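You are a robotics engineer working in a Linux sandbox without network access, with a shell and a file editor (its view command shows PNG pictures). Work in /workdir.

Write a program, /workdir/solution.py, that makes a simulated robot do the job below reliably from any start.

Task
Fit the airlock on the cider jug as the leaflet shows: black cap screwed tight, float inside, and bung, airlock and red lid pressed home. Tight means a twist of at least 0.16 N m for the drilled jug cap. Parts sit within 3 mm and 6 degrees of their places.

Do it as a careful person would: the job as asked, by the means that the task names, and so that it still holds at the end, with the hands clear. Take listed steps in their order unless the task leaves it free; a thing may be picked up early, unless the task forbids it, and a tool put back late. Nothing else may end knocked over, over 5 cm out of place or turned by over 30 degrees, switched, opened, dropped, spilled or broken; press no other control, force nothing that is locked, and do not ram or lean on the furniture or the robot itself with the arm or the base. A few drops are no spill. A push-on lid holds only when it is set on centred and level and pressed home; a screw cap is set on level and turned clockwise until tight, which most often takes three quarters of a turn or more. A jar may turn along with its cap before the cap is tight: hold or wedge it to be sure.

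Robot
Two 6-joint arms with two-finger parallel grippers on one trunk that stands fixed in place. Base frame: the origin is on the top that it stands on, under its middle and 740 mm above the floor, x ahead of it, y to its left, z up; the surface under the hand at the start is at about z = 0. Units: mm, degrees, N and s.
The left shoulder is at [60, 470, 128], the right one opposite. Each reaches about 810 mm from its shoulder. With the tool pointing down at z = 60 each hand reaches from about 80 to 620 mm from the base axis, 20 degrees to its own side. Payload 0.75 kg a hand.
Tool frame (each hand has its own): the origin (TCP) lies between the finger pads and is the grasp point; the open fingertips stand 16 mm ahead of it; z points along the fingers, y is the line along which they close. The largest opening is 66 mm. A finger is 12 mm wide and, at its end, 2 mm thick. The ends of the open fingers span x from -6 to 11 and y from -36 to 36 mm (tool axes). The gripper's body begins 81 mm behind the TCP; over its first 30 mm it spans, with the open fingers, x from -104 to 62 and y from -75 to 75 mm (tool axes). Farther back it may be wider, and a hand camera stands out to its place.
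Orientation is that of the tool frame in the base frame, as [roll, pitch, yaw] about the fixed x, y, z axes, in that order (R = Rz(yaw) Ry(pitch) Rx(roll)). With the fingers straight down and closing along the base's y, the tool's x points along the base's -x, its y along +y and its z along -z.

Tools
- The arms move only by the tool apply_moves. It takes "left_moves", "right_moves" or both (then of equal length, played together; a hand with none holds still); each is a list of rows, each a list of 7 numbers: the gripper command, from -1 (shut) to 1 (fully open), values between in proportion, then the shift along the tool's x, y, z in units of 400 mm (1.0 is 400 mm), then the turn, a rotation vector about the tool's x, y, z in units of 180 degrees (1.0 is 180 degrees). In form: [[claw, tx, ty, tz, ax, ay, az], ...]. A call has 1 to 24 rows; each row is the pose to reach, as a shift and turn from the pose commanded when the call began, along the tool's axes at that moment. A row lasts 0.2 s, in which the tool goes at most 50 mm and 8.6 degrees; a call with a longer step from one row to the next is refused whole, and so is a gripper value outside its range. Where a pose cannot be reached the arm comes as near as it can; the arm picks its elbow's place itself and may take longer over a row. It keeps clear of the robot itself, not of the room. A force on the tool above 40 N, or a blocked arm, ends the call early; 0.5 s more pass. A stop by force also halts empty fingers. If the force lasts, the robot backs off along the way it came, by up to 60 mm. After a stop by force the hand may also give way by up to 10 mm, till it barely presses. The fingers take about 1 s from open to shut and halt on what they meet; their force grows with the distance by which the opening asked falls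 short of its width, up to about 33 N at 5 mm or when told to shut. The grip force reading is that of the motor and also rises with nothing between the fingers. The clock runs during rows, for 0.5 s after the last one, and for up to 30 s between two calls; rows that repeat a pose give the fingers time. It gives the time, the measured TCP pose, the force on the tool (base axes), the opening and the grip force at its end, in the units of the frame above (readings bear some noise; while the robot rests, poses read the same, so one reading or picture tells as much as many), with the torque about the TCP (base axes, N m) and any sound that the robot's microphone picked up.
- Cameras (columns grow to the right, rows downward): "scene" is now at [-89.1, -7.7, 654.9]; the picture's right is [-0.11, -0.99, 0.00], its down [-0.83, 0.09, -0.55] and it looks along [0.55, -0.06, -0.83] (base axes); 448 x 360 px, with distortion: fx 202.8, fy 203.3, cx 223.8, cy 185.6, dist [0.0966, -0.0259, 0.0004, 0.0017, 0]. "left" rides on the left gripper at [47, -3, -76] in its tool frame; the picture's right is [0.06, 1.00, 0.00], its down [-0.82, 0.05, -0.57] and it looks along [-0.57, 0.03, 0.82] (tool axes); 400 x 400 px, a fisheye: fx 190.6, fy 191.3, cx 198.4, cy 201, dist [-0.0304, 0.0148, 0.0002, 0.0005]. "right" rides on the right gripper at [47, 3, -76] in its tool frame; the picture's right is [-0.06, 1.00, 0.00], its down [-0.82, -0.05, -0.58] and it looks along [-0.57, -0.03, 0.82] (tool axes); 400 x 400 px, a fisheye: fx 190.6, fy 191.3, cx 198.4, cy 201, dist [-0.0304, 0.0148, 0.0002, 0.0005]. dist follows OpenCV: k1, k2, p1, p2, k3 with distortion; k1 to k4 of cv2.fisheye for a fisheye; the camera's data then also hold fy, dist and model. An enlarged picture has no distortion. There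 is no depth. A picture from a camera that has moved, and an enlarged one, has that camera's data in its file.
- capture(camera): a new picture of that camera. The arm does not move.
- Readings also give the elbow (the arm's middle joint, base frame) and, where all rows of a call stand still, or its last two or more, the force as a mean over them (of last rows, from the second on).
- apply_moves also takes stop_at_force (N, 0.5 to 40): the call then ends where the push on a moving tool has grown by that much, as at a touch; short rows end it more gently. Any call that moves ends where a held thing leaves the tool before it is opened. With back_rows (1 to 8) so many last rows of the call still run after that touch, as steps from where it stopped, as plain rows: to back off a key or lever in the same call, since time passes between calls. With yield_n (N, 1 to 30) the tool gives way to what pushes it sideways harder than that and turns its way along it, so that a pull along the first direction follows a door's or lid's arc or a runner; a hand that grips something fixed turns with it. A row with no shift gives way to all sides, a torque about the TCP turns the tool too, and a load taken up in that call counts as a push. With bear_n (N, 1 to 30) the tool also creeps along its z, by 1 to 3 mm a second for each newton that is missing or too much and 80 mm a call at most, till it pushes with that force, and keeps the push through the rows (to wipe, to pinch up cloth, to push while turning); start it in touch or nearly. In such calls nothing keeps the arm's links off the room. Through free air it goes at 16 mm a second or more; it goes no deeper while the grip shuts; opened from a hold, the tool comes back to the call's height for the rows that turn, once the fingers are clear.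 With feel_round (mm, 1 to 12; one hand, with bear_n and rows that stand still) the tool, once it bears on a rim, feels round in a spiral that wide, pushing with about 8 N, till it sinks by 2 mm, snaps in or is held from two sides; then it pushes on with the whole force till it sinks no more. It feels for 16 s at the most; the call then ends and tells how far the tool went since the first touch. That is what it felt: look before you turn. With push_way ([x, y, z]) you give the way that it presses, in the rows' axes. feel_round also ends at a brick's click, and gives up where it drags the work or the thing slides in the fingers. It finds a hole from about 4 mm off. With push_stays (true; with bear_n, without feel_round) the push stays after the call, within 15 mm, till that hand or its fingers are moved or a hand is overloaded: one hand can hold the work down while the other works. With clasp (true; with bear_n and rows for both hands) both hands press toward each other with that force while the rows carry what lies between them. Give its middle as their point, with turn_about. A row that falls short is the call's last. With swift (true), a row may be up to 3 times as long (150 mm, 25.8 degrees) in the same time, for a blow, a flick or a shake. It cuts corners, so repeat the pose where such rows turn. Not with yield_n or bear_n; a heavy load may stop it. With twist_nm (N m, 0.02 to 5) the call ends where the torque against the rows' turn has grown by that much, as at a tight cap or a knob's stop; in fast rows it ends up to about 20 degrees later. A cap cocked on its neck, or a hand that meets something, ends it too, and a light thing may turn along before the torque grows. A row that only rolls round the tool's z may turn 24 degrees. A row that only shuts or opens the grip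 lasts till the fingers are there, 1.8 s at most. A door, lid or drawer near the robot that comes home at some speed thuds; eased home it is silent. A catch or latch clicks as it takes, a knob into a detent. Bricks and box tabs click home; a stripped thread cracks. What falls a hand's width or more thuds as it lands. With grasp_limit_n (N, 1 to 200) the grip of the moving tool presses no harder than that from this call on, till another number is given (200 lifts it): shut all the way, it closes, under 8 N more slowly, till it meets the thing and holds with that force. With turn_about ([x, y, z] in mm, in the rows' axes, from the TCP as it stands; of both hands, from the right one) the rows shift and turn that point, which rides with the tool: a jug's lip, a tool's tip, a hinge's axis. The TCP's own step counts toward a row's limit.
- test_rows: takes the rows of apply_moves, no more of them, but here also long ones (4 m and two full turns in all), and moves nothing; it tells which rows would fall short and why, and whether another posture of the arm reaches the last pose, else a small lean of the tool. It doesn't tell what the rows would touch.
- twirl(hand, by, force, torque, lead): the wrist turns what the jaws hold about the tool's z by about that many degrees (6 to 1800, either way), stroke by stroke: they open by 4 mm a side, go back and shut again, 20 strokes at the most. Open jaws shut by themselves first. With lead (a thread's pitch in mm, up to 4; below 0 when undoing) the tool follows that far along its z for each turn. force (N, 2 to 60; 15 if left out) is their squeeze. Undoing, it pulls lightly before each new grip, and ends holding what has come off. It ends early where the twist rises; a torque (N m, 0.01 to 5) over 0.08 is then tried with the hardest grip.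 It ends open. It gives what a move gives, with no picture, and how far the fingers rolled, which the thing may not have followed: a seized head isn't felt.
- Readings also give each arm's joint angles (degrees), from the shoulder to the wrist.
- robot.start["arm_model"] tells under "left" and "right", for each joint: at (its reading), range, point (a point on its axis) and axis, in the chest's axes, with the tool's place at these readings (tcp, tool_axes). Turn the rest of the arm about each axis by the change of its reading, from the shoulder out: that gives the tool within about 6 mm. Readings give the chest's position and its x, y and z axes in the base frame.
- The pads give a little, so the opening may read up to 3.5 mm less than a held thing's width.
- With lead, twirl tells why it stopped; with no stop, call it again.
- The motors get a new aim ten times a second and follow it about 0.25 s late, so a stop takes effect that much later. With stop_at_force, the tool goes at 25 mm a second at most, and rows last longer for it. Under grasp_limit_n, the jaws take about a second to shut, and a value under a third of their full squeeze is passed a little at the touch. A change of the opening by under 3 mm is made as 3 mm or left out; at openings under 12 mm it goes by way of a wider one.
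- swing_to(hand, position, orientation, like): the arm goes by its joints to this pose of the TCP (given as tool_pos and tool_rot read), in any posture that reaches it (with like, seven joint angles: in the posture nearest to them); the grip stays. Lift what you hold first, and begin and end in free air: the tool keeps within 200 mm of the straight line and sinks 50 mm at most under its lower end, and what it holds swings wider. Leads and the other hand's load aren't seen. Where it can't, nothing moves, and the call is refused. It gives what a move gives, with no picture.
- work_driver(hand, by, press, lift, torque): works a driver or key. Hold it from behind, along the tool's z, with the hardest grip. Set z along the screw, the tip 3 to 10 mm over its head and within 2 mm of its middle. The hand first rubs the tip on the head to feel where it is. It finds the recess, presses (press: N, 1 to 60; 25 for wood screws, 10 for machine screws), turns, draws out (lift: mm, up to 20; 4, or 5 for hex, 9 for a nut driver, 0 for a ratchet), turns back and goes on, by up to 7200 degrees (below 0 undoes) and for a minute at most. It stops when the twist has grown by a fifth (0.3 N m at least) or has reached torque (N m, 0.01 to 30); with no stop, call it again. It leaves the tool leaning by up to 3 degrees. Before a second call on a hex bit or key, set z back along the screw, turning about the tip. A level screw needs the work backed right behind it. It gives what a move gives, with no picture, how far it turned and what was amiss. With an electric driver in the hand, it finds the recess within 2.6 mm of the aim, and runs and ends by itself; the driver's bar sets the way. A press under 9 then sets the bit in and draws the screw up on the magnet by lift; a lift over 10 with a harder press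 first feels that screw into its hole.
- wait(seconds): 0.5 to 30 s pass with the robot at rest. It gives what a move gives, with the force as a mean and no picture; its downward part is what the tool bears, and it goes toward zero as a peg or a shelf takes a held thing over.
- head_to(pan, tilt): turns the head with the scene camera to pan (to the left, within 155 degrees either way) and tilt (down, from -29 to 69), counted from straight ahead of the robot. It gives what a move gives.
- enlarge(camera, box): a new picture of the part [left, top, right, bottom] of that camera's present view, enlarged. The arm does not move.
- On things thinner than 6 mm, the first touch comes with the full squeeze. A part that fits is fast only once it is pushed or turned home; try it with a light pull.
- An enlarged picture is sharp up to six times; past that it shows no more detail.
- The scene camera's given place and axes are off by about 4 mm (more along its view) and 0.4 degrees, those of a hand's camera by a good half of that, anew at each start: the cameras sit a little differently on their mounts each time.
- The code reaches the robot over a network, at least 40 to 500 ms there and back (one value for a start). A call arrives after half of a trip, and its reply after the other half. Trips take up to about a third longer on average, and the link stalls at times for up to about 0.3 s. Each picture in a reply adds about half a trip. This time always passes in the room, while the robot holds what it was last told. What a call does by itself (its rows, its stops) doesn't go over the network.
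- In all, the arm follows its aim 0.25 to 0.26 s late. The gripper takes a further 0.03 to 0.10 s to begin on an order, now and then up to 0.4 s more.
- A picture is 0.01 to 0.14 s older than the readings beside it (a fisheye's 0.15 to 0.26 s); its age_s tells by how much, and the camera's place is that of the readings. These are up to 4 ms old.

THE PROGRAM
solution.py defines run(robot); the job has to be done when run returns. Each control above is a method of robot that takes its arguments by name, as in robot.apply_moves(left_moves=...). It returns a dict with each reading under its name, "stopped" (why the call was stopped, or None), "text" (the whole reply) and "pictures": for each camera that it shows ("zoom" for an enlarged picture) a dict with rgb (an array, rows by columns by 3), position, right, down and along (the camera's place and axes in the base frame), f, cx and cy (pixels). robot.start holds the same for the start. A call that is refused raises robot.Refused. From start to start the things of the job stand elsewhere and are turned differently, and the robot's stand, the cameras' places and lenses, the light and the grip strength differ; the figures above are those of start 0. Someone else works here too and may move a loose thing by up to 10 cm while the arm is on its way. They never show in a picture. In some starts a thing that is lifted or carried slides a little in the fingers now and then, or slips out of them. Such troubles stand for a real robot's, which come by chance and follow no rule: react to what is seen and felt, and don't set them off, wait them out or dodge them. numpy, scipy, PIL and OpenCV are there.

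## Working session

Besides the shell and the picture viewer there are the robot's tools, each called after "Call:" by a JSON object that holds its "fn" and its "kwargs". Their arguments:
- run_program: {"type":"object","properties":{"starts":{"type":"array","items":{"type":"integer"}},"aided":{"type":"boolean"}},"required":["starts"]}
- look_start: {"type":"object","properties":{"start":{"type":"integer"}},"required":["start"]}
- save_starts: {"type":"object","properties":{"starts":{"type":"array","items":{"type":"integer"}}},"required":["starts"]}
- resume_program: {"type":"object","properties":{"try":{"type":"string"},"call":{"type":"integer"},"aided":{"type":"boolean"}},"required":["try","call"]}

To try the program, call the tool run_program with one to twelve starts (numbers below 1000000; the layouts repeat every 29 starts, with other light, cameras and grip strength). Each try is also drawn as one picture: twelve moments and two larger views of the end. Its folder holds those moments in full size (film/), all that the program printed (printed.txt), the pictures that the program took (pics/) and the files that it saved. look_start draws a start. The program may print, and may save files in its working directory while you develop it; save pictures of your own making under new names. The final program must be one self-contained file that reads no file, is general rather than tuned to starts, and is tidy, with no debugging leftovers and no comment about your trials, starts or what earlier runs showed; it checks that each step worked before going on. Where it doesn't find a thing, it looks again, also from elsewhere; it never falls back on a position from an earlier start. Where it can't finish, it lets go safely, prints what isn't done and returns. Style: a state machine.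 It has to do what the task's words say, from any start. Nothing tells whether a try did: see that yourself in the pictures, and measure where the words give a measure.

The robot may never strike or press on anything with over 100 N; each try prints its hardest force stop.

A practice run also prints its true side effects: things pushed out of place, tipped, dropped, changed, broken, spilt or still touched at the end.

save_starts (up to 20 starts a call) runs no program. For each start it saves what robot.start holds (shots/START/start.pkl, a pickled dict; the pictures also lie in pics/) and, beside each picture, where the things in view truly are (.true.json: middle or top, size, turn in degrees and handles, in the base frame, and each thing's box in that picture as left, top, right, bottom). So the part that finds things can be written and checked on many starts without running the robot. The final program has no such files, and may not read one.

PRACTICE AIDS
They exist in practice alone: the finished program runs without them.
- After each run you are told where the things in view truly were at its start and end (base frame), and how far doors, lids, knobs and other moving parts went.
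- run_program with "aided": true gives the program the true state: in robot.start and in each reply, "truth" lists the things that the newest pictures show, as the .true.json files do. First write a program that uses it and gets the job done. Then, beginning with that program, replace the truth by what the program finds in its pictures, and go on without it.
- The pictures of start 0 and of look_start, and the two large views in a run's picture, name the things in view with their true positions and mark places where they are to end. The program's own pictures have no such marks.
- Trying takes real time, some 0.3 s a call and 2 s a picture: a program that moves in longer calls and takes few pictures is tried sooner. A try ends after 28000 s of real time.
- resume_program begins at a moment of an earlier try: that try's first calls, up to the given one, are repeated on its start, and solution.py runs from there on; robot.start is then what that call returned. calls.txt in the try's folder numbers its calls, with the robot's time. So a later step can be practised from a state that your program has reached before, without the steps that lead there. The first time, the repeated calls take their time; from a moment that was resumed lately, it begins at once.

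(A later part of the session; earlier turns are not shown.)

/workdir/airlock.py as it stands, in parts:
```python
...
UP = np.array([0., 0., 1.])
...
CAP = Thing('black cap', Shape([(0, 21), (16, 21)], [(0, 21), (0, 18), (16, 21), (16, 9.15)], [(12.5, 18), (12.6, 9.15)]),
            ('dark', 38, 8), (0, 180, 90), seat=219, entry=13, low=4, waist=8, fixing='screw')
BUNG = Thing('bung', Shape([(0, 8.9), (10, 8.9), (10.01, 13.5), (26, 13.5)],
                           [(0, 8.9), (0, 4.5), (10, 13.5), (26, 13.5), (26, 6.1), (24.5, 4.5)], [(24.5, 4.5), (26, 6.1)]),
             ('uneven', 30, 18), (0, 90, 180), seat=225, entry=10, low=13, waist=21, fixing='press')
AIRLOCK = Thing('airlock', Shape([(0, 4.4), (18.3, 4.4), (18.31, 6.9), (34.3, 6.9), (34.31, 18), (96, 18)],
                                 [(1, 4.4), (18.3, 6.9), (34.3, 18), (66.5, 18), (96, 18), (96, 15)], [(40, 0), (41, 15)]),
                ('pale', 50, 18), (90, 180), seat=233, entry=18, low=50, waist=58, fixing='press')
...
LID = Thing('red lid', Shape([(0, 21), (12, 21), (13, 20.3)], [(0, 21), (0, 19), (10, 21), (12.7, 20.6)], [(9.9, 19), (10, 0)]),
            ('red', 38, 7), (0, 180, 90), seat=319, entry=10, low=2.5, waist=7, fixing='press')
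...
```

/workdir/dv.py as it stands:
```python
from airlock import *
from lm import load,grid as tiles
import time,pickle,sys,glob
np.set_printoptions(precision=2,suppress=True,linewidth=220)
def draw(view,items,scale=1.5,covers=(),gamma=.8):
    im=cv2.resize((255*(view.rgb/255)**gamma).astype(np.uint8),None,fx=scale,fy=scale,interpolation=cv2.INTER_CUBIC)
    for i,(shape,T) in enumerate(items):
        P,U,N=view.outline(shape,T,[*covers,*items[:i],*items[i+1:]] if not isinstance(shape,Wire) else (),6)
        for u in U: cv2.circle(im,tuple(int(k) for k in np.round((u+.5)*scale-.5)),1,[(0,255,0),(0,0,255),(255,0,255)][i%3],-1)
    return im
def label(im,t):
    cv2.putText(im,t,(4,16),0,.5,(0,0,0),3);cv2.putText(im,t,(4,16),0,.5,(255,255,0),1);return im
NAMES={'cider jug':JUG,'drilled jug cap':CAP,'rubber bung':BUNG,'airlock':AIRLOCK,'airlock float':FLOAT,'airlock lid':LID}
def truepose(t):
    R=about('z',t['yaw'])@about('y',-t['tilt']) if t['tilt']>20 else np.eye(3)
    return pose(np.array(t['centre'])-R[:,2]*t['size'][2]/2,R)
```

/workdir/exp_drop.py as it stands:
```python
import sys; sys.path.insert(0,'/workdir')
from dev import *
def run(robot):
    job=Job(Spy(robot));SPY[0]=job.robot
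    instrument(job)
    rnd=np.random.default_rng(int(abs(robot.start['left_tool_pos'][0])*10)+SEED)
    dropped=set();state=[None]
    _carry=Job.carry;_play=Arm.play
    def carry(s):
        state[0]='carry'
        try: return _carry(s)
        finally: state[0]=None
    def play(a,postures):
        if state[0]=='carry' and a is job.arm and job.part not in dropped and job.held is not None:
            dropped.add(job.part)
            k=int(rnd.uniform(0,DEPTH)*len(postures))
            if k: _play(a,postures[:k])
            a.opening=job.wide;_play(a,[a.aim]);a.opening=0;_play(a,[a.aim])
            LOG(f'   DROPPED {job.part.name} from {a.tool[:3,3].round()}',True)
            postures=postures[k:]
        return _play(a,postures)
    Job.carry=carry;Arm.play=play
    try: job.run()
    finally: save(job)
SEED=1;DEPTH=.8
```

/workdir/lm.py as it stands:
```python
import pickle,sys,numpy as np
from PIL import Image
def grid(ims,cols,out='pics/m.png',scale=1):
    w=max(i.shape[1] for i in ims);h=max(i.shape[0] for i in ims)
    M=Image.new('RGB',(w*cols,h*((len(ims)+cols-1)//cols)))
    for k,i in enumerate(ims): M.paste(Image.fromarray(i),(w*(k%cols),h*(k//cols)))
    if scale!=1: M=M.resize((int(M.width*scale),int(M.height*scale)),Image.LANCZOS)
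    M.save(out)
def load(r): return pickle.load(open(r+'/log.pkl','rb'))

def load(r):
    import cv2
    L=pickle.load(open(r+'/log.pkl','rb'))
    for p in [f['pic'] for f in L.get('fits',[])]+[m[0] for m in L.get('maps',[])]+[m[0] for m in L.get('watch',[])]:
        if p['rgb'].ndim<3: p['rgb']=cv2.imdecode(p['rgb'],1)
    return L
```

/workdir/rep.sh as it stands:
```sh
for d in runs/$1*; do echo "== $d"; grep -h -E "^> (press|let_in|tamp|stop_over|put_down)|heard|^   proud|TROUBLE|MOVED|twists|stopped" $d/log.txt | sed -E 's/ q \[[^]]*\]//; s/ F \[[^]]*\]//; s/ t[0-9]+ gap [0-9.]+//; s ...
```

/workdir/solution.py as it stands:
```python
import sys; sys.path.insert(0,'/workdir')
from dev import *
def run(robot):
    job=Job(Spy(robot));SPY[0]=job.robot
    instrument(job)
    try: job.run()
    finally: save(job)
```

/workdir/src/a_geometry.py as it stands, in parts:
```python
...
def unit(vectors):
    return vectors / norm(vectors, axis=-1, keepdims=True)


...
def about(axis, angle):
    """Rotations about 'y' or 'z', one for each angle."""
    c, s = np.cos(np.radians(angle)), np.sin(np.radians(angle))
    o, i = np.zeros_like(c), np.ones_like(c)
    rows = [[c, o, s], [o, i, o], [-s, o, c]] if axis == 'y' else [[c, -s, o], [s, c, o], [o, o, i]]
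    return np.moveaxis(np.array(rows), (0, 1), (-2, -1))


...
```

Call:
{"fn": "run_program", "kwargs": {"starts": [186,187,188,189,190,191,192,193,194,195,196,197], "aided": true}}

```text
start 186: the program ran to its end; ended at 587 s after 450 calls; force stops 0; side effects: none; picture: runs/025_start186/film.png
truly, at the start (base frame, mm): cider jug middle [425.0, -59.0, 116.0], turned 136.0 degrees; airlock float middle [141.0, -211.0, 18.0], turned -169.0 degrees; drilled jug cap middle [197.0, 252.0, 8.0], turned -163.0 degrees; rubber bung middle [105.0, -10.0, 13.0], turned 160.0 degrees; airlock middle [335.0, 85.0, 18.0], turned 15.0 degrees; airlock lid middle [264.0, -15.0, 7.0], turned 46.0 degrees; airlock block middle [250.0, -170.0, 13.0], turned -90.0 degrees; leaflet middle [613.0, 340.0, 133.0], turned -105.0 degrees
truly, at the end (base frame, mm): cider jug middle [428.0, -58.0, 116.0], turned 131.0 degrees; airlock float middle [428.0, -59.0, 301.0], turned -124.0 degrees; drilled jug cap middle [428.0, -58.0, 227.0], turned -77.0 degrees; rubber bung middle [428.0, -58.0, 238.0], turned 101.0 degrees; airlock middle [428.0, -58.0, 282.0], turned 138.0 degrees; airlock lid middle [428.0, -58.0, 326.0], turned 105.0 degrees
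   MOVED c264 airlock [335.0, 85.0, 18.0]->[394.0, 125.0, 18.0]
pick: the airlock is not where it was
The airlock is fitted.

start 187: the program ran to its end; ended at 511 s after 386 calls; force stops 0; side effects: none; picture: runs/025_start187/film.png
truly, at the start (base frame, mm): cider jug middle [374.0, 158.0, 116.0], turned 145.0 degrees; airlock float middle [194.0, -53.0, 18.0], turned -4.0 degrees; drilled jug cap middle [148.0, 185.0, 8.0], turned 124.0 degrees; rubber bung middle [241.0, 210.0, 13.0], turned 82.0 degrees; airlock middle [225.0, 69.0, 18.0], turned -58.0 degrees; airlock lid middle [289.0, -105.0, 7.0], turned 5.0 degrees; leaflet middle [610.0, 319.0, 133.0], turned -90.0 degrees; scrumpy bottle middle [640.0, -500.0, 125.0], turned -76.0 degrees; scrumpy bottle middle [620.0, -600.0, 125.0], turned -101.0 degrees; airlock block middle [200.0, -170.0, 13.0], turned -90.0 degrees
truly, at the end (base frame, mm): cider jug middle [374.0, 158.0, 116.0], turned 145.0 degrees; drilled jug cap middle [374.0, 158.0, 227.0], turned -88.0 degrees; rubber bung middle [374.0, 158.0, 238.0], turned 108.0 degrees; airlock middle [374.0, 158.0, 282.0], turned 174.0 degrees; airlock lid middle [374.0, 158.0, 326.0], turned 55.0 degrees
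The airlock is fitted.

start 188: the program ran to its end; ended at 618 s after 493 calls; force stops 0; side effects: none; picture: runs/025_start188/film.png
truly, at the start (base frame, mm): cider jug middle [369.0, 113.0, 116.0], turned 3.0 degrees; airlock float middle [234.0, -110.0, 18.0], turned 131.0 degrees; drilled jug cap middle [264.0, -45.0, 8.0], turned -157.0 degrees; rubber bung middle [265.0, 218.0, 13.0], turned -130.0 degrees; airlock middle [408.0, -47.0, 18.0], turned 67.0 degrees; airlock lid middle [415.0, -169.0, 7.0], turned 29.0 degrees; airlock block middle [250.0, -220.0, 13.0], turned -90.0 degrees; leaflet middle [605.0, 146.0, 133.0], turned -85.0 degrees
truly, at the end (base frame, mm): cider jug middle [369.0, 113.0, 116.0], turned -3.0 degrees; airlock float middle [370.0, 113.0, 301.0], turned 121.0 degrees; drilled jug cap middle [369.0, 113.0, 227.0], turned -171.0 degrees; rubber bung middle [369.0, 113.0, 238.0], turned -145.0 degrees; airlock middle [369.0, 113.0, 282.0], turned -124.0 degrees; airlock lid middle [369.0, 113.0, 326.0], turned 37.0 degrees
   MOVED c22 drilled jug cap [264.0, -45.0, 8.0]->[290.0, -42.0, 8.0]
   MOVED c23 drilled jug cap [290.0, -42.0, 8.0]->[319.0, -39.0, 8.0]
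set_on: the airlock does not go in
The airlock is fitted.

start 189: the program ran to its end; ended at 670 s after 488 calls; force stops 0; side effects: none; picture: runs/025_start189/film.png
truly, at the start (base frame, mm): cider jug middle [247.0, 96.0, 116.0], turned -18.0 degrees; airlock float middle [246.0, -280.0, 18.0], turned 152.0 degrees; drilled jug cap middle [88.0, 212.0, 8.0], turned -139.0 degrees; rubber bung middle [355.0, 268.0, 13.0], turned 16.0 degrees; airlock middle [271.0, -46.0, 18.0], turned -3.0 degrees; airlock lid middle [517.0, -68.0, 7.0], turned -93.0 degrees; leaflet middle [540.0, 263.0, 133.0], turned -95.0 degrees; scrumpy bottle middle [670.0, -550.0, 125.0], turned -101.0 degrees
truly, at the end (base frame, mm): cider jug middle [244.0, 99.0, 116.0], turned -17.0 degrees; drilled jug cap middle [244.0, 99.0, 227.0], turned -138.0 degrees; rubber bung middle [244.0, 99.0, 238.0], turned -66.0 degrees; airlock middle [244.0, 99.0, 282.0], turned 119.0 degrees; airlock lid middle [244.0, 99.0, 326.0], turned -9.0 degrees
   !! call 261 heard pop
The airlock is fitted.

start 190: the program ran to its end; ended at 451 s after 364 calls; force stops 0; side effects: none; picture: runs/025_start190/film.png
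truly, at the start (base frame, mm): cider jug middle [321.0, 67.0, 116.0], turned 168.0 degrees; airlock float middle [232.0, -262.0, 18.0], turned 177.0 degrees; drilled jug cap middle [138.0, 290.0, 8.0], turned -71.0 degrees; rubber bung middle [292.0, 326.0, 13.0], turned 108.0 degrees; airlock middle [68.0, 144.0, 18.0], turned 4.0 degrees; airlock lid middle [202.0, -11.0, 7.0], turned -10.0 degrees; leaflet middle [482.0, 425.0, 133.0], turned -78.0 degrees; scrumpy bottle middle [570.0, -550.0, 125.0], turned -101.0 degrees; scrumpy bottle middle [590.0, -450.0, 125.0], turned -76.0 degrees
truly, at the end (base frame, mm): cider jug middle [322.0, 67.0, 116.0], turned 165.0 degrees; airlock float middle [323.0, 68.0, 301.0], turned 107.0 degrees; drilled jug cap middle [322.0, 67.0, 227.0], turned 126.0 degrees; rubber bung middle [322.0, 67.0, 238.0], turned 78.0 degrees; airlock middle [322.0, 67.0, 282.0], turned 108.0 degrees; airlock lid middle [322.0, 67.0, 326.0], turned -40.0 degrees; leaflet middle [482.0, 425.0, 133.0], turned -78.0 degrees; scrumpy bottle middle [570.0, -550.0, 125.0], turned -101.0 degrees
The airlock is fitted.

start 191: the program ran to its end; ended at 485 s after 446 calls; force stops 0; side effects: none; picture: runs/025_start191/film.png
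truly, at the start (base frame, mm): cider jug middle [369.0, 131.0, 116.0], turned 117.0 degrees; airlock float middle [227.0, -181.0, 18.0], turned -100.0 degrees; drilled jug cap middle [181.0, 173.0, 8.0], turned -69.0 degrees; rubber bung middle [352.0, 408.0, 13.0], turned 47.0 degrees; airlock middle [309.0, -172.0, 18.0], turned 78.0 degrees; airlock lid middle [390.0, -149.0, 7.0], turned -115.0 degrees; airlock block middle [250.0, -20.0, 13.0], turned -90.0 degrees; scrumpy bottle middle [670.0, -450.0, 125.0], turned -101.0 degrees
truly, at the end (base frame, mm): cider jug middle [370.0, 132.0, 116.0], turned 114.0 degrees; airlock float middle [370.0, 130.0, 301.0], turned -63.0 degrees; drilled jug cap middle [370.0, 132.0, 227.0], turned -10.0 degrees; rubber bung middle [370.0, 132.0, 238.0], turned -178.0 degrees; airlock middle [370.0, 132.0, 282.0], turned -84.0 degrees; airlock lid middle [370.0, 132.0, 326.0], turned -127.0 degrees
   MOVED c141 rubber bung [362.0, 403.0, 13.0]->[447.0, 362.0, 13.0]
pick: the bung is not where it was
The airlock is fitted.

start 192: the program ran to its end; ended at 446 s after 383 calls; force stops 0; side effects: none; picture: runs/025_start192/film.png
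truly, at the start (base frame, mm): cider jug middle [339.0, -64.0, 116.0], turned -104.0 degrees; airlock float middle [227.0, 43.0, 18.0], turned 54.0 degrees; drilled jug cap middle [116.0, 5.0, 8.0], turned -7.0 degrees; rubber bung middle [152.0, 143.0, 13.0], turned 98.0 degrees; airlock middle [219.0, -382.0, 18.0], turned -135.0 degrees; airlock lid middle [159.0, -98.0, 7.0], turned -120.0 degrees; leaflet middle [507.0, 390.0, 133.0], turned -92.0 degrees; airlock block middle [200.0, -220.0, 13.0], turned -90.0 degrees
truly, at the end (base frame, mm): cider jug middle [340.0, -63.0, 116.0], turned -108.0 degrees; airlock float middle [340.0, -62.0, 301.0], turned 85.0 degrees; drilled jug cap middle [340.0, -63.0, 227.0], turned 50.0 degrees; rubber bung middle [340.0, -63.0, 238.0], turned 19.0 degrees; airlock middle [340.0, -63.0, 282.0], turned -109.0 degrees; airlock lid middle [340.0, -63.0, 326.0], turned 172.0 degrees; leaflet middle [507.0, 390.0, 133.0], turned -92.0 degrees
The airlock is fitted.

start 193: the program ran to its end; ended at 654 s after 404 calls; force stops 0; side effects: none; picture: runs/025_start193/film.png
truly, at the start (base frame, mm): cider jug middle [325.0, -22.0, 116.0], turned 15.0 degrees; airlock float middle [186.0, -153.0, 18.0], turned -146.0 degrees; drilled jug cap middle [149.0, 95.0, 8.0], turned 154.0 degrees; rubber bung middle [330.0, 281.0, 13.0], turned -140.0 degrees; airlock middle [91.0, -137.0, 18.0], turned -133.0 degrees; airlock lid middle [345.0, -231.0, 7.0], turned -61.0 degrees; airlock block middle [250.0, -220.0, 13.0], turned -90.0 degrees; leaflet middle [556.0, 165.0, 133.0], turned -89.0 degrees
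truly, at the end (base frame, mm): cider jug middle [325.0, -22.0, 116.0], turned 15.0 degrees; airlock float middle [326.0, -23.0, 301.0], turned -114.0 degrees; drilled jug cap middle [325.0, -22.0, 227.0], turned 142.0 degrees; rubber bung middle [325.0, -22.0, 238.0], turned -146.0 degrees; airlock middle [325.0, -22.0, 282.0], turned -126.0 degrees; airlock lid middle [325.0, -22.0, 326.0], turned -108.0 degrees
The airlock is fitted.

start 194: the program ran to its end; ended at 506 s after 462 calls; force stops 0; side effects: none; picture: runs/025_start194/film.png
truly, at the start (base frame, mm): cider jug middle [261.0, 58.0, 116.0], turned 6.0 degrees; airlock float middle [184.0, -352.0, 18.0], turned -57.0 degrees; drilled jug cap middle [70.0, 214.0, 8.0], turned 126.0 degrees; rubber bung middle [282.0, 196.0, 13.0], turned 11.0 degrees; airlock middle [105.0, 61.0, 18.0], turned 82.0 degrees; airlock lid middle [50.0, -103.0, 7.0], turned 172.0 degrees; leaflet middle [548.0, 186.0, 133.0], turned -83.0 degrees; scrumpy bottle middle [640.0, -500.0, 125.0], turned -76.0 degrees; scrumpy bottle middle [620.0, -600.0, 125.0], turned -101.0 degrees; airlock block middle [200.0, -170.0, 13.0], turned -90.0 degrees
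truly, at the end (base frame, mm): cider jug middle [261.0, 58.0, 116.0], turned 6.0 degrees; drilled jug cap middle [261.0, 58.0, 227.0], turned 93.0 degrees; rubber bung middle [261.0, 58.0, 238.0], turned 34.0 degrees; airlock middle [261.0, 58.0, 282.0], turned -176.0 degrees; airlock lid middle [261.0, 58.0, 326.0], turned -78.0 degrees
The airlock is fitted.

start 195: the program ran to its end; ended at 510 s after 388 calls; force stops 0; side effects: none; picture: runs/025_start195/film.png
truly, at the start (base frame, mm): cider jug middle [386.0, 78.0, 116.0], turned 16.0 degrees; airlock float middle [355.0, -54.0, 18.0], turned 4.0 degrees; drilled jug cap middle [192.0, 76.0, 8.0], turned -146.0 degrees; rubber bung middle [193.0, 220.0, 13.0], turned 93.0 degrees; airlock middle [277.0, -109.0, 18.0], turned -99.0 degrees; airlock lid middle [348.0, -181.0, 7.0], turned 74.0 degrees; airlock block middle [250.0, -220.0, 13.0], turned -90.0 degrees; leaflet middle [630.0, 162.0, 133.0], turned -93.0 degrees
truly, at the end (base frame, mm): cider jug middle [386.0, 78.0, 116.0], turned 16.0 degrees; airlock float middle [384.0, 76.0, 301.0], turned -44.0 degrees; drilled jug cap middle [386.0, 78.0, 227.0], turned -136.0 degrees; rubber bung middle [386.0, 78.0, 238.0], turned 28.0 degrees; airlock middle [386.0, 78.0, 282.0], turned -115.0 degrees; airlock lid middle [386.0, 78.0, 326.0], turned 94.0 degrees
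The airlock is fitted.

start 196: the program ran to its end; ended at 523 s after 415 calls; force stops 0; side effects: none; picture: runs/025_start196/film.png
truly, at the start (base frame, mm): cider jug middle [333.0, 111.0, 116.0], turned -84.0 degrees; airlock float middle [315.0, -172.0, 18.0], turned 13.0 degrees; drilled jug cap middle [68.0, 182.0, 8.0], turned -135.0 degrees; rubber bung middle [415.0, 236.0, 13.0], turned 51.0 degrees; airlock middle [163.0, 26.0, 18.0], turned 35.0 degrees; airlock lid middle [93.0, -103.0, 7.0], turned -61.0 degrees; leaflet middle [568.0, 376.0, 133.0], turned -85.0 degrees; scrumpy bottle middle [620.0, -550.0, 125.0], turned -101.0 degrees; scrumpy bottle middle [640.0, -450.0, 125.0], turned -76.0 degrees
truly, at the end (base frame, mm): cider jug middle [334.0, 111.0, 116.0], turned -96.0 degrees; airlock float middle [335.0, 109.0, 301.0], turned 6.0 degrees; drilled jug cap middle [334.0, 111.0, 227.0], turned -23.0 degrees; rubber bung middle [334.0, 111.0, 238.0], turned 42.0 degrees; airlock middle [334.0, 111.0, 282.0], turned 64.0 degrees; airlock lid middle [334.0, 111.0, 326.0], turned 40.0 degrees
   MOVED c16 drilled jug cap [68.0, 182.0, 8.0]->[56.0, 202.0, 8.0]
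   MOVED c17 drilled jug cap [56.0, 202.0, 8.0]->[38.0, 232.0, 8.0]
   MOVED c18 drilled jug cap [38.0, 232.0, 8.0]->[30.0, 245.0, 8.0]
pick: the black cap is not where it was
The airlock is fitted.

start 197: the program ran to its end; ended at 481 s after 335 calls; force stops 0; side effects: none; picture: runs/025_start197/film.png
truly, at the start (base frame, mm): cider jug middle [377.0, -375.0, 116.0], turned -166.0 degrees; airlock float middle [397.0, -134.0, 18.0], turned -133.0 degrees; drilled jug cap middle [151.0, 149.0, 8.0], turned -166.0 degrees; rubber bung middle [340.0, -50.0, 13.0], turned 180.0 degrees; airlock middle [399.0, 101.0, 18.0], turned 97.0 degrees; airlock lid middle [217.0, 61.0, 7.0], turned -1.0 degrees; airlock block middle [250.0, -220.0, 13.0], turned -90.0 degrees
truly, at the end (base frame, mm): cider jug middle [301.0, -354.0, 116.0], turned -167.0 degrees; airlock float middle [303.0, -354.0, 301.0], turned -74.0 degrees; drilled jug cap middle [301.0, -354.0, 227.0], turned 176.0 degrees; rubber bung middle [301.0, -354.0, 238.0], turned 14.0 degrees; airlock middle [301.0, -354.0, 282.0], turned -165.0 degrees; airlock lid middle [301.0, -354.0, 326.0], turned -131.0 degrees
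   MOVED c12 cider jug [377.0, -375.0, 116.0]->[301.0, -354.0, 116.0]
carry: the jug is not where it was
The airlock is fitted.
```

```bash
cd /workdir; sh rep.sh 025 1100 | grep -A1 "188\|189\|193"; python3 - <<'E'
from dv import *
for r in sorted(glob.glob('runs/025*'))+['runs/024_start179','runs/024_start184']:
    L=load(r);last={}
    for n,name,k,rep in L['calls']:
        for t in rep.get('truth') or []: last[t['name']]=(n,t['centre'],t['tilt'])
    print(r[5:],'float',last['airlock float'],'tilts',[last[k][2] for k in('drilled jug cap','rubber bung','airlock','airlock lid')])
E
grep -n -A40 "^> carry     lock" runs/025_start188/log.txt | grep -v "watch\|map#" | cut -c1-150 | head -60
```

```text
== runs/025_start188
 MOVED c22 drilled jug cap [264.0, -45.0, 8.0]->[290.0, -42.0, 8.0]; MOVED c23 drilled jug cap [290.0, -42.0, 8.0]->[319.0, -39.0, 8.0]; twists 49 [0.23 0.14 0.17 0.32 0.47 0.79] proud -0.9; proud 1.7;> press bung l c182 off [0.5 0.2 0.6]; heard snap; proud 0.3; TROUBLE set_on c335: Trouble('the airlock does not go in');> press lock r c374 off [0.6 0.6 1.1]; heard snap; proud -0.3;> let_in loat l c435 off [-0.2 0.4 20. ]; proud 1.1;> press lid l c486 off [-0.4 -0.3 0.6]; heard snap; proud 0.3;
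--
== runs/025_start189
 twists 49 [0.12 0.11 0.14 0.33 0.43 0.81] proud -1.1; proud 2.2;> press bung l c257 off [-0.9 -1.1 1.4]; heard snap; heard pop;> tamp bung l c263; heard snap; proud -0.0;> press lock l c338 off [-0.5 -1. 1.9]; heard snap; proud 0.2;> let_in loat r c380 off [-0.1 0.5 24.3]; proud 0.6;> press lid r c480 off [0.3 0.5 1.9]; heard snap; proud 0.8;
--
== runs/025_start193
 twists 49 [0.12 0.11 0.19 0.2 0.42 0.88] proud -2.7; proud 1.0;> press bung l c194 off [0.6 0.1 0.6]; heard snap; proud 0.1;> press lock r c289 off [0.2 0.5 1.9]; heard snap; proud 0.2;> let_in loat r c341 off [ 0.6 -0.6 22.6]; proud 1.5;> press lid r c395 off [-0.5 -0.2 2.5]; heard snap; proud 0.3;
025_start186 float (450, [428.0, -59.0, 301.0], 0) tilts [0, 0, 0, 0]
025_start187 float (386, [374.0, 159.0, 301.0], 0) tilts [0, 0, 0, 0]
025_start188 float (493, [370.0, 113.0, 301.0], 0) tilts [0, 0, 0, 0]
025_start189 float (488, [243.0, 98.0, 301.0], 0) tilts [0, 0, 0, 0]
025_start190 float (364, [323.0, 68.0, 301.0], 0) tilts [0, 0, 0, 0]
025_start191 float (446, [370.0, 130.0, 301.0], 0) tilts [0, 0, 0, 0]
025_start192 float (383, [340.0, -62.0, 301.0], 0) tilts [0, 0, 0, 0]
025_start193 float (404, [326.0, -23.0, 301.0], 0) tilts [0, 0, 0, 0]
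025_start194 float (462, [261.0, 60.0, 301.0], 0) tilts [0, 0, 0, 0]
025_start195 float (388, [384.0, 76.0, 301.0], 0) tilts [0, 0, 0, 0]
025_start196 float (415, [335.0, 109.0, 301.0], 0) tilts [0, 0, 0, 0]
025_start197 float (335, [303.0, -354.0, 301.0], 0) tilts [0, 0, 0, 0]
024_start179 float (400, [331.0, -115.0, 301.0], 0) tilts [0, 0, 0, 0]
024_start184 float (340, [320.0, 152.0, 301.0], 0) tilts [0, 0, 0, 0]
101:> carry     lock r c205 t280 gap 34.0 F [-0.5  1.  -5.1] q [ 42.  30.  78.  24.  60. 151.] off [  57.2 -122.2 -153.2]
112-   fit#47 c226 airlock q=0.69 shift [0.1 0.2 0.1] tilt [ 0.2 -0.5  0. ]
113-   fit#48 c227 bung q=0.93 shift [-9.7 -2.4  5.9] tilt [ 1.2 -2.2 -0.1]
114-> set_on    lock r c227 t299 gap 34.0 F [ -7.4 -11.5  -4.4] q [ 54.  26.  56.  42.  38. -45.] off [11.3 -2.1 44. ]
115-   fit#49 c229 bung q=0.91 shift [-0.1 -0.8 -0.3] tilt [-0.1 -0.5 -0. ]
116-   fit#50 c235 airlock q=0.72 shift [ 0.1 -0.1 -0. ] tilt [-0.1  0.   0. ]
117-   fit#51 c236 bung q=0.91 shift [ 0.3 -0.7 -0.8] tilt [-0.1 -0.3 -0. ]
118-   fit#52 c247 bung q=0.90 shift [-0.1  0.7  1.3] tilt [-0.2 -0.4 -0. ]
119-   fit#53 c252 airlock q=0.67 shift [-0.1  0.1  0. ] tilt [-0.1 -0.1  0. ]
120-   fit#54 c253 bung q=0.89 shift [-0.  -0.4 -1.2] tilt [-0.  -0.2 -0. ]
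121-   fit#55 c266 bung q=0.90 shift [0.1 0.5 0.7] tilt [-0.1 -0.3 -0. ]
122-   fit#56 c269 airlock q=0.68 shift [0.1 0.2 0.1] tilt [-0.1 -0.7 -0. ]
123-   fit#57 c270 bung q=0.90 shift [ 0.  -0.3 -0.6] tilt [-0.1 -0.1 -0. ]
124-   fit#58 c285 bung q=0.90 shift [-0.3 -0.1  0.4] tilt [ 0.  -0.1 -0. ]
125-   fit#59 c289 airlock q=0.66 shift [-0.  -0.2 -0.1] tilt [ 0.   0.2 -0. ]
126-   fit#60 c290 bung q=0.87 shift [ 0.6 -0.  -0.2] tilt [-0.1 -0.2 -0. ]
127-   fit#61 c304 bung q=0.90 shift [ 0.1  0.7 -0.1] tilt [-0.  -0.1 -0. ]
128-   fit#62 c308 airlock q=0.66 shift [ 0. -0.  0.] tilt [-0.  -0.1 -0. ]
129-   fit#63 c309 bung q=0.89 shift [-0.5 -0.4  0.2] tilt [-0.1 -0.2 -0. ]
130-   fit#64 c321 bung q=0.90 shift [0.2 0.3 0.4] tilt [-0.  -0.1 -0. ]
131-   fit#65 c326 airlock q=0.72 shift [-0.   0.1  0. ] tilt [-0.1  0.  -0. ]
132-   fit#66 c327 bung q=0.88 shift [-0.1 -0.6 -0.3] tilt [-0.  -0.1 -0. ]
133-   TROUBLE set_on c335: Trouble('the airlock does not go in')
134-> back_off  lock r c335 t420 gap 34.0 F [-8.5 -9.8 -4.2] q [ 54.  24.  63.  50.  35. -53.] off [ 2.2 -1.6 21.5]
135-> survey    lock r c337 t423 gap 33.8 F [ -8.9 -11.5  -7.3] q [ 54.  27.  47.  39.  46. -39.] off [ 1.9 -1.6 78.3]
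140-> plan      lock r c345 t428 gap 33.8 F [3.  1.6 5. ] q [ 10. -35.  95.   0. 105.  -1.] off [-163.1 -568.5   93. ]
141:> carry     lock r c345 t428 gap 33.8 F [3.  1.6 5. ] q [ 10. -35.  95.   0. 105.  -1.] off [-163.1 -568.5   93. ]
142-   fit#67 c347 airlock q=0.64 shift [-0.4 -0.3  0.3] tilt [ 1.7  1.4 -0.1]
143-   fit#68 c347 airlock q=0.64 shift [-0.4 -0.3  0.3] tilt [ 1.8  1.4 -0.1]
144-   fit#69 c347 airlock q=0.51 shift [ 2.6  1.5 -0.9] tilt [-2.1 -3.7  0.9]
145-   fit#70 c347 airlock q=0.56 shift [-0.3  0.7  0.6] tilt [8.5 9.1 1.8]
146-   fit#71 c347 airlock q=0.45 shift [ 6.1  4.2 -2. ] tilt [-3.  -5.2  2.9]
147-   fit#72 c347 airlock q=0.38 shift [-6.5 -4.9  5.4] tilt [2.1 1.7 1.4]
148-   fit#73 c348 bung q=0.93 shift [-10.9   8.8   8.5] tilt [-1.3 -2.6 -0.1]
149-> set_on    lock r c348 t437 gap 33.8 F [ -4.1 -13.1  -4.1] q [ 69.  26.  55. -41.  42.  46.] off [ 10.  -14.   41.3]
150-   fit#74 c351 bung q=0.90 shift [-0.8  0.7  0.7] tilt [-0.4 -0.4 -0. ]
151-   fit#75 c359 airlock q=0.69 shift [-0.3 -0.2 -0.2] tilt [ 0.3  0.4 -0. ]
152-   fit#76 c360 bung q=0.90 shift [-0.1  0.2 -0.1] tilt [-0.3 -0.3 -0. ]
153-> press     lock r c374 t471 gap 33.8 F [0.1 3.8 6. ] q [ 71.  24.  70. -62.  31.  71.] off [0.6 0.6 1.1]
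154-   !! call 377 heard snap
155-> inspect   lock r c380 t480 gap 55.8 F [ -4.4 -12.3  -4.7] q [ 71.  25.  58. -48.  37.  54.]
156-   fit#77 c382 airlock q=0.78 shift [ 0.9  0.5 -0.3] tilt [-0.3 -0.4 -0. ]
157-   proud -0.3
158-> plan      loat r c382 t481 gap 55.8 F [-3.2 -8.7 -5.5] q [ 71.  25.  55. -46.  39.  52.]
159-> pick      loat l c382 t481 gap 47.0 F [4.2 1.5 4.7] q [ 30. -35.  95.  -0. 105.   0.]
165-   fit#78 c396 float q=0.87 shift [ 4.  -3.   4.2] tilt [-0.7  1.2 -0. ]
166-   fit#79 c396 float q=0.47 shift [ 4.4 -3.2 11.2] tilt [0.4 0.2 5.6]
167-   fit#80 c396 float q=0.49 shift [ 6.8 -5.8  7. ] tilt [-0.9 -0.9 -0.3]
168-   fit#81 c396 float q=0.42 shift [ 4.7 -3.3 12.4] tilt [-0.1 -0.2 -0.7]
169-   fit#82 c396 float q=0.42 shift [ 4.3 -3.4 12.7] tilt [ 0.8  0.8 -1.5]
170-   fit#83 c396 float q=0.67 shift [ 3.9 -3.   3.4] tilt [ 0.4 -1.   0. ]
171-   fit#84 c396 float q=0.92 shift [ 3.8 -2.9  4.4] tilt [-1.2  1.5 -0. ]
172-   fit#85 c396 float q=0.92 shift [-0.  0.  0.] tilt [-0.1  0.1 -0. ]
173-   fit#86 c396 float q=0.68 shift [-1.3  1.   0.6] tilt [ 2.2 -1.8  0.2]
174-   fit#87 c398 float q=0.87 shift [ 1.4  0.2 -1. ] tilt [ 0.4 -0.2 -0. ]
175-   fit#88 c405 float q=0.89 shift [ 0.7 -1.1 -1. ] tilt [ 1.  -0.8 -0. ]
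176-> carry     loat l c405 t512 gap 23.0 F [ 0.4  0.3 -5.1] q [-81.  31.  78.  35.  43. -63.] off [-141.5 -223.8 -181.2]
179-   fit#89 c411 float q=0.89 shift [-0. -0. -0.] tilt [ 0.1 -0.1 -0. ]
180-   fit#90 c412 airlock q=0.93 shift [-9.5 -3.7  0.1] tilt [ 0.7  0.3 -0. ]
181-> set_on    loat l c412 t519 gap 23.0 F [ 3.4 -5.4  0.8] q [-47.  -0.  66.  -5.  71.   2.] off [ 7.5 -0.8 72.3]
```

```bash
cd /workdir && cat > q5.py <<'E'
# true offset of the held part's lower end from its seat while it is being let down, in the goal's frame (x: along the fingers)
from dv import *
import re,collections
TN={'cap':('drilled jug cap',CAP),'bung':('rubber bung',BUNG),'lock':('airlock',AIRLOCK),'lid':('airlock lid',LID)}
OUT=collections.defaultdict(list)
for r in sorted(sum([glob.glob(f'runs/{p}*') for p in sys.argv[1:]],[])):
    L=load(r);calls={n:(name,k,rep) for n,name,k,rep in L['calls']}
    lines=[l.split() for l in open(r+'/log.txt') if l.startswith('>')]
    for a,b in zip(lines,lines[1:]):
        if a[1]!='set_on' or a[2] not in TN: continue
        name,th=TN[a[2]];side={'l':'left','r':'right'}[a[3]];c0,c1=int(a[4][1:]),int(b[4][1:])
        att=[];cur=None;z=0
        for n in range(c0+1,c1+1):
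            kind,k,rep=calls[n]
            if kind=='enlarge':
                z+=1
                if z%3==0: cur=[];att.append(cur)
                else: cur=None
                continue
            t={x['name']:x for x in rep.get('truth') or []}
            if cur is None or name not in t or 'cider jug' not in t: continue
            p=t[name];R=Rotation.from_euler('xyz',rep[side+'_tool_rot'],degrees=True).as_matrix()
            y=unit(R[:,1]*[1,1,0]);x=np.cross(y,UP)
            x=x*np.sign(x@R[:,2])
            ax=about('z',p['yaw'])@about('y',-p['tilt'])@UP
            low=np.array(p['centre'])-ax*p['size'][2]/2*(1 if th is AIRLOCK else 0)
            d=low-t['cider jug']['centre'];h=p['centre'][2]-th.shape.middle-th.seat
            if th.entry-3<h<th.entry+4: cur.append([d@x,d@np.cross(UP,x),h,p['tilt']])
        first=np.mean(att[0],0) if att and att[0] else np.full(4,np.nan)
        OUT[a[2]].append((r[5:],len(att),first,b[1],[np.mean(c,0)[:2].round(1).tolist() if c else None for c in att]))
for k,v in OUT.items():
    F=np.array([x[2] for x in v]);print(k,len(v),'attempts',np.bincount([x[1] for x in v]),'mean',np.nanmean(F,0),'sd',np.nanstd(F,0))
    for x in v:
        if x[1]>1: print('    ',x[0],x[1],x[3],x[4])
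E
python3 q5.py 021 022 023 024 025; python3 - <<'E'
from dv import *
L=load('runs/025_start188')
for n,name,k,rep in L['calls']:
    if 236<=n<=246 or 360<=n<=372:
        t={x['name']:x for x in rep.get('truth') or []}
        a=t.get('airlock');print(n,name[:5],a['centre'],a['tilt'],a['yaw'],t['rubber bung']['centre'],rep.get('right_wrist_force'))
E
```

```text
cap 40 attempts [ 0 36  4] mean [ 0.05 -0.06 13.77  0.52] sd [0.99 0.77 0.65 0.36]
     021_start151 2 screw [[-1.7, 0.7], [-1.7, 0.7]]
     021_start155 2 screw [[-1.1, -1.2], [-1.1, -1.7]]
     022_start159 2 screw [[0.6, -0.8], [1.2, -0.2]]
     024_start180 2 screw [[1.2, 1.3], [1.2, 0.5]]
bung 38 attempts [ 0 28  8  1  1] mean [-0.37  0.1  10.71  5.06] sd [ 0.69  0.72  0.58 27.9 ]
     021_start153 2 press [[-0.0, 0.6], [-0.4, 0.3]]
     021_start155 3 press [[-1.8, -1.1], [-1.8, -1.2], [-0.4, -1.0]]
     021_start158 2 press [[-0.5, 0.7], [0.0, 0.7]]
     022_start162 2 press [[-0.4, 0.2], [0.2, 0.3]]
     022_start165 2 press [[0.5, -0.3], [0.3, -0.8]]
     024_start176 2 press [[-0.7, -1.5], [0.1, -1.1]]
     024_start180 4 press [[0.8, 0.6], [0.9, 0.6], [2.4, 0.7], [-1.2, -0.0]]
     024_start181 2 press [[0.4, 1.2], [0.2, 1.0]]
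     025_start189 2 press [[-0.9, 1.6], [-0.3, 0.9]]
     025_start196 2 press [[0.3, 0.3], [1.1, 0.0]]
lock 38 attempts [ 0 27  4  1  3  1  2] mean [-1.07  0.07 18.35  1.1 ] sd [1.16 1.01 0.76 0.72]
     022_start162 2 press [[-0.3, -0.3], [-1.9, 0.5]]
     022_start165 6 press [[0.7, 1.2], [2.0, 1.4], [2.2, 0.7], [-0.6, 1.6], [0.9, 2.8], [0.8, -0.3]]
     024_start174 2 press [[0.8, -0.1], [-0.3, 0.2]]
     024_start177 5 press [[-0.5, -0.3], [-0.0, -0.1], [1.1, -0.6], [-0.9, 0.3], [-0.4, 1.3]]
     024_start181 4 press [[-0.6, 1.3], [-0.5, 1.5], [0.8, 1.4], [-1.9, 1.0]]
     025_start188 6 back_off [[-1.9, -0.4], [-1.7, 0.1], [-0.5, -0.2], [-4.0, -0.4], [-2.0, 1.4], [-2.2, -1.4]]
     025_start191 4 press [[-2.7, -0.1], [-1.9, -0.9], [1.1, -0.2], [-1.2, -0.3]]
     025_start193 3 press [[-2.1, -0.8], [-2.9, -0.3], [-1.5, -1.5]]
     025_start194 4 press [[-0.3, 0.5], [-0.3, 0.6], [1.5, 1.1], [-1.1, 0.9]]
     025_start196 2 press [[-0.2, 0.8], [-0.5, 0.5]]
     025_start197 2 press [[-1.6, 0.4], [-1.3, 0.6]]
lid 38 attempts [ 0 26  3  1  2  0  6] mean [-0.23 -0.11 11.2  16.09] sd [ 1.15  0.58  0.61 49.98]
     021_start155 3 press [[-1.4, -0.7], [-1.2, -0.1], [0.4, -0.1]]
     022_start162 6 back_off [None, None, None, None, None, None]
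     022_start162 6 back_off [None, None, None, None, None, None]
     022_start162 6 back_off [None, None, None, None, [-9.4, 5.3], [-0.5, -1.0]]
     022_start162 6 back_off [[-1.7, 0.5], [0.5, -2.2], [1.6, 1.2], None, [-0.3, 0.4], [-6.9, -4.2]]
     022_start162 6 back_off [[-5.0, -0.2], [-1.4, 0.2], [2.3, 1.2], [-1.1, -0.2], [0.0, 0.0], [-3.7, -1.7]]
     022_start162 4 back_off [[-1.4, 0.1], [-0.1, -1.4], [1.5, 0.6], [2.8, -8.1]]
     023_start169 2 press [[0.7, -1.1], [1.2, -0.8]]
     024_start177 6 back_off [[1.3, 0.0], [1.6, 0.4], [3.1, 0.4], [0.2, 0.5], [1.9, 2.0], [1.5, -1.4]]
     024_start179 2 press [[-0.0, -0.2], [-0.1, 0.1]]
     024_start183 2 press [[1.0, 0.6], [1.2, 0.1]]
     025_start189 4 press [[1.1, -0.4], [1.5, -0.5], [2.6, 0.0], [-0.8, -0.3]]
236 enlar [368.0, 112.0, 303.0] 2 -83.0 [369.0, 113.0, 238.0] None
237 apply [368.0, 112.0, 299.0] 2 -83.0 [369.0, 113.0, 238.0] [-4.4, -5.7, 1.3]
238 apply [370.0, 113.0, 300.0] 2 -83.0 [369.0, 113.0, 238.0] [5.5, 7.0, 1.0]
239 apply [369.0, 112.0, 301.0] 2 -83.0 [369.0, 113.0, 238.0] [-0.3, 0.0, -5.3]
240 apply [369.0, 113.0, 300.0] 2 -83.0 [369.0, 113.0, 238.0] [6.9, 7.8, 0.1]
241 apply [369.0, 113.0, 298.0] 2 -83.0 [369.0, 113.0, 238.0] [8.4, 11.8, 2.8]
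242 apply [369.0, 112.0, 299.0] 2 -83.0 [369.0, 113.0, 238.0] [8.3, 12.1, 3.8]
243 apply [369.0, 113.0, 298.0] 1 -83.0 [369.0, 113.0, 238.0] [-0.8, 0.3, 2.7]
244 apply [369.0, 113.0, 298.0] 1 -83.0 [369.0, 113.0, 238.0] [-1.0, 1.1, 5.7]
245 apply [368.0, 113.0, 301.0] 3 -82.0 [369.0, 113.0, 238.0] [-7.8, -10.1, -5.0]
246 apply [369.0, 112.0, 322.0] 2 -83.0 [369.0, 113.0, 238.0] [2.7, 2.7, -3.1]
360 enlar [370.0, 113.0, 306.0] 1 -124.0 [369.0, 113.0, 238.0] None
361 apply [369.0, 114.0, 300.0] 1 -124.0 [369.0, 113.0, 238.0] [4.7, 14.2, 1.9]
362 apply [369.0, 114.0, 300.0] 1 -124.0 [369.0, 113.0, 238.0] [3.9, 9.1, -0.9]
363 apply [368.0, 114.0, 303.0] 1 -124.0 [369.0, 113.0, 238.0] [0.5, 2.1, -5.2]
364 apply [370.0, 114.0, 301.0] 1 -124.0 [369.0, 113.0, 238.0] [-3.3, -12.6, -4.1]
365 apply [369.0, 114.0, 297.0] 1 -124.0 [369.0, 113.0, 238.0] [4.8, 12.9, 3.7]
366 apply [369.0, 113.0, 297.0] 1 -124.0 [369.0, 113.0, 238.0] [4.1, 13.4, 3.9]
367 apply [369.0, 113.0, 295.0] 1 -124.0 [369.0, 113.0, 238.0] [3.8, 11.5, 3.7]
368 apply [369.0, 113.0, 292.0] 0 -124.0 [369.0, 113.0, 238.0] [-1.7, -2.8, 0.3]
369 apply [369.0, 113.0, 287.0] 0 -124.0 [369.0, 113.0, 238.0] [-1.6, -2.8, 1.0]
370 apply [369.0, 114.0, 287.0] 1 -124.0 [369.0, 113.0, 238.0] [2.5, 11.2, 2.9]
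371 apply [369.0, 114.0, 283.0] 1 -124.0 [369.0, 113.0, 238.0] [3.6, 13.3, 1.9]
372 apply [369.0, 113.0, 283.0] 0 -124.0 [369.0, 113.0, 238.0] [-3.6, -10.4, -1.9]
```

```bash
cd /workdir && sed -i 's/^SEED=.*/SEED=2;DEPTH=.8/' exp_drop.py && cp exp_drop.py solution.py
```

```text
(no output)
```

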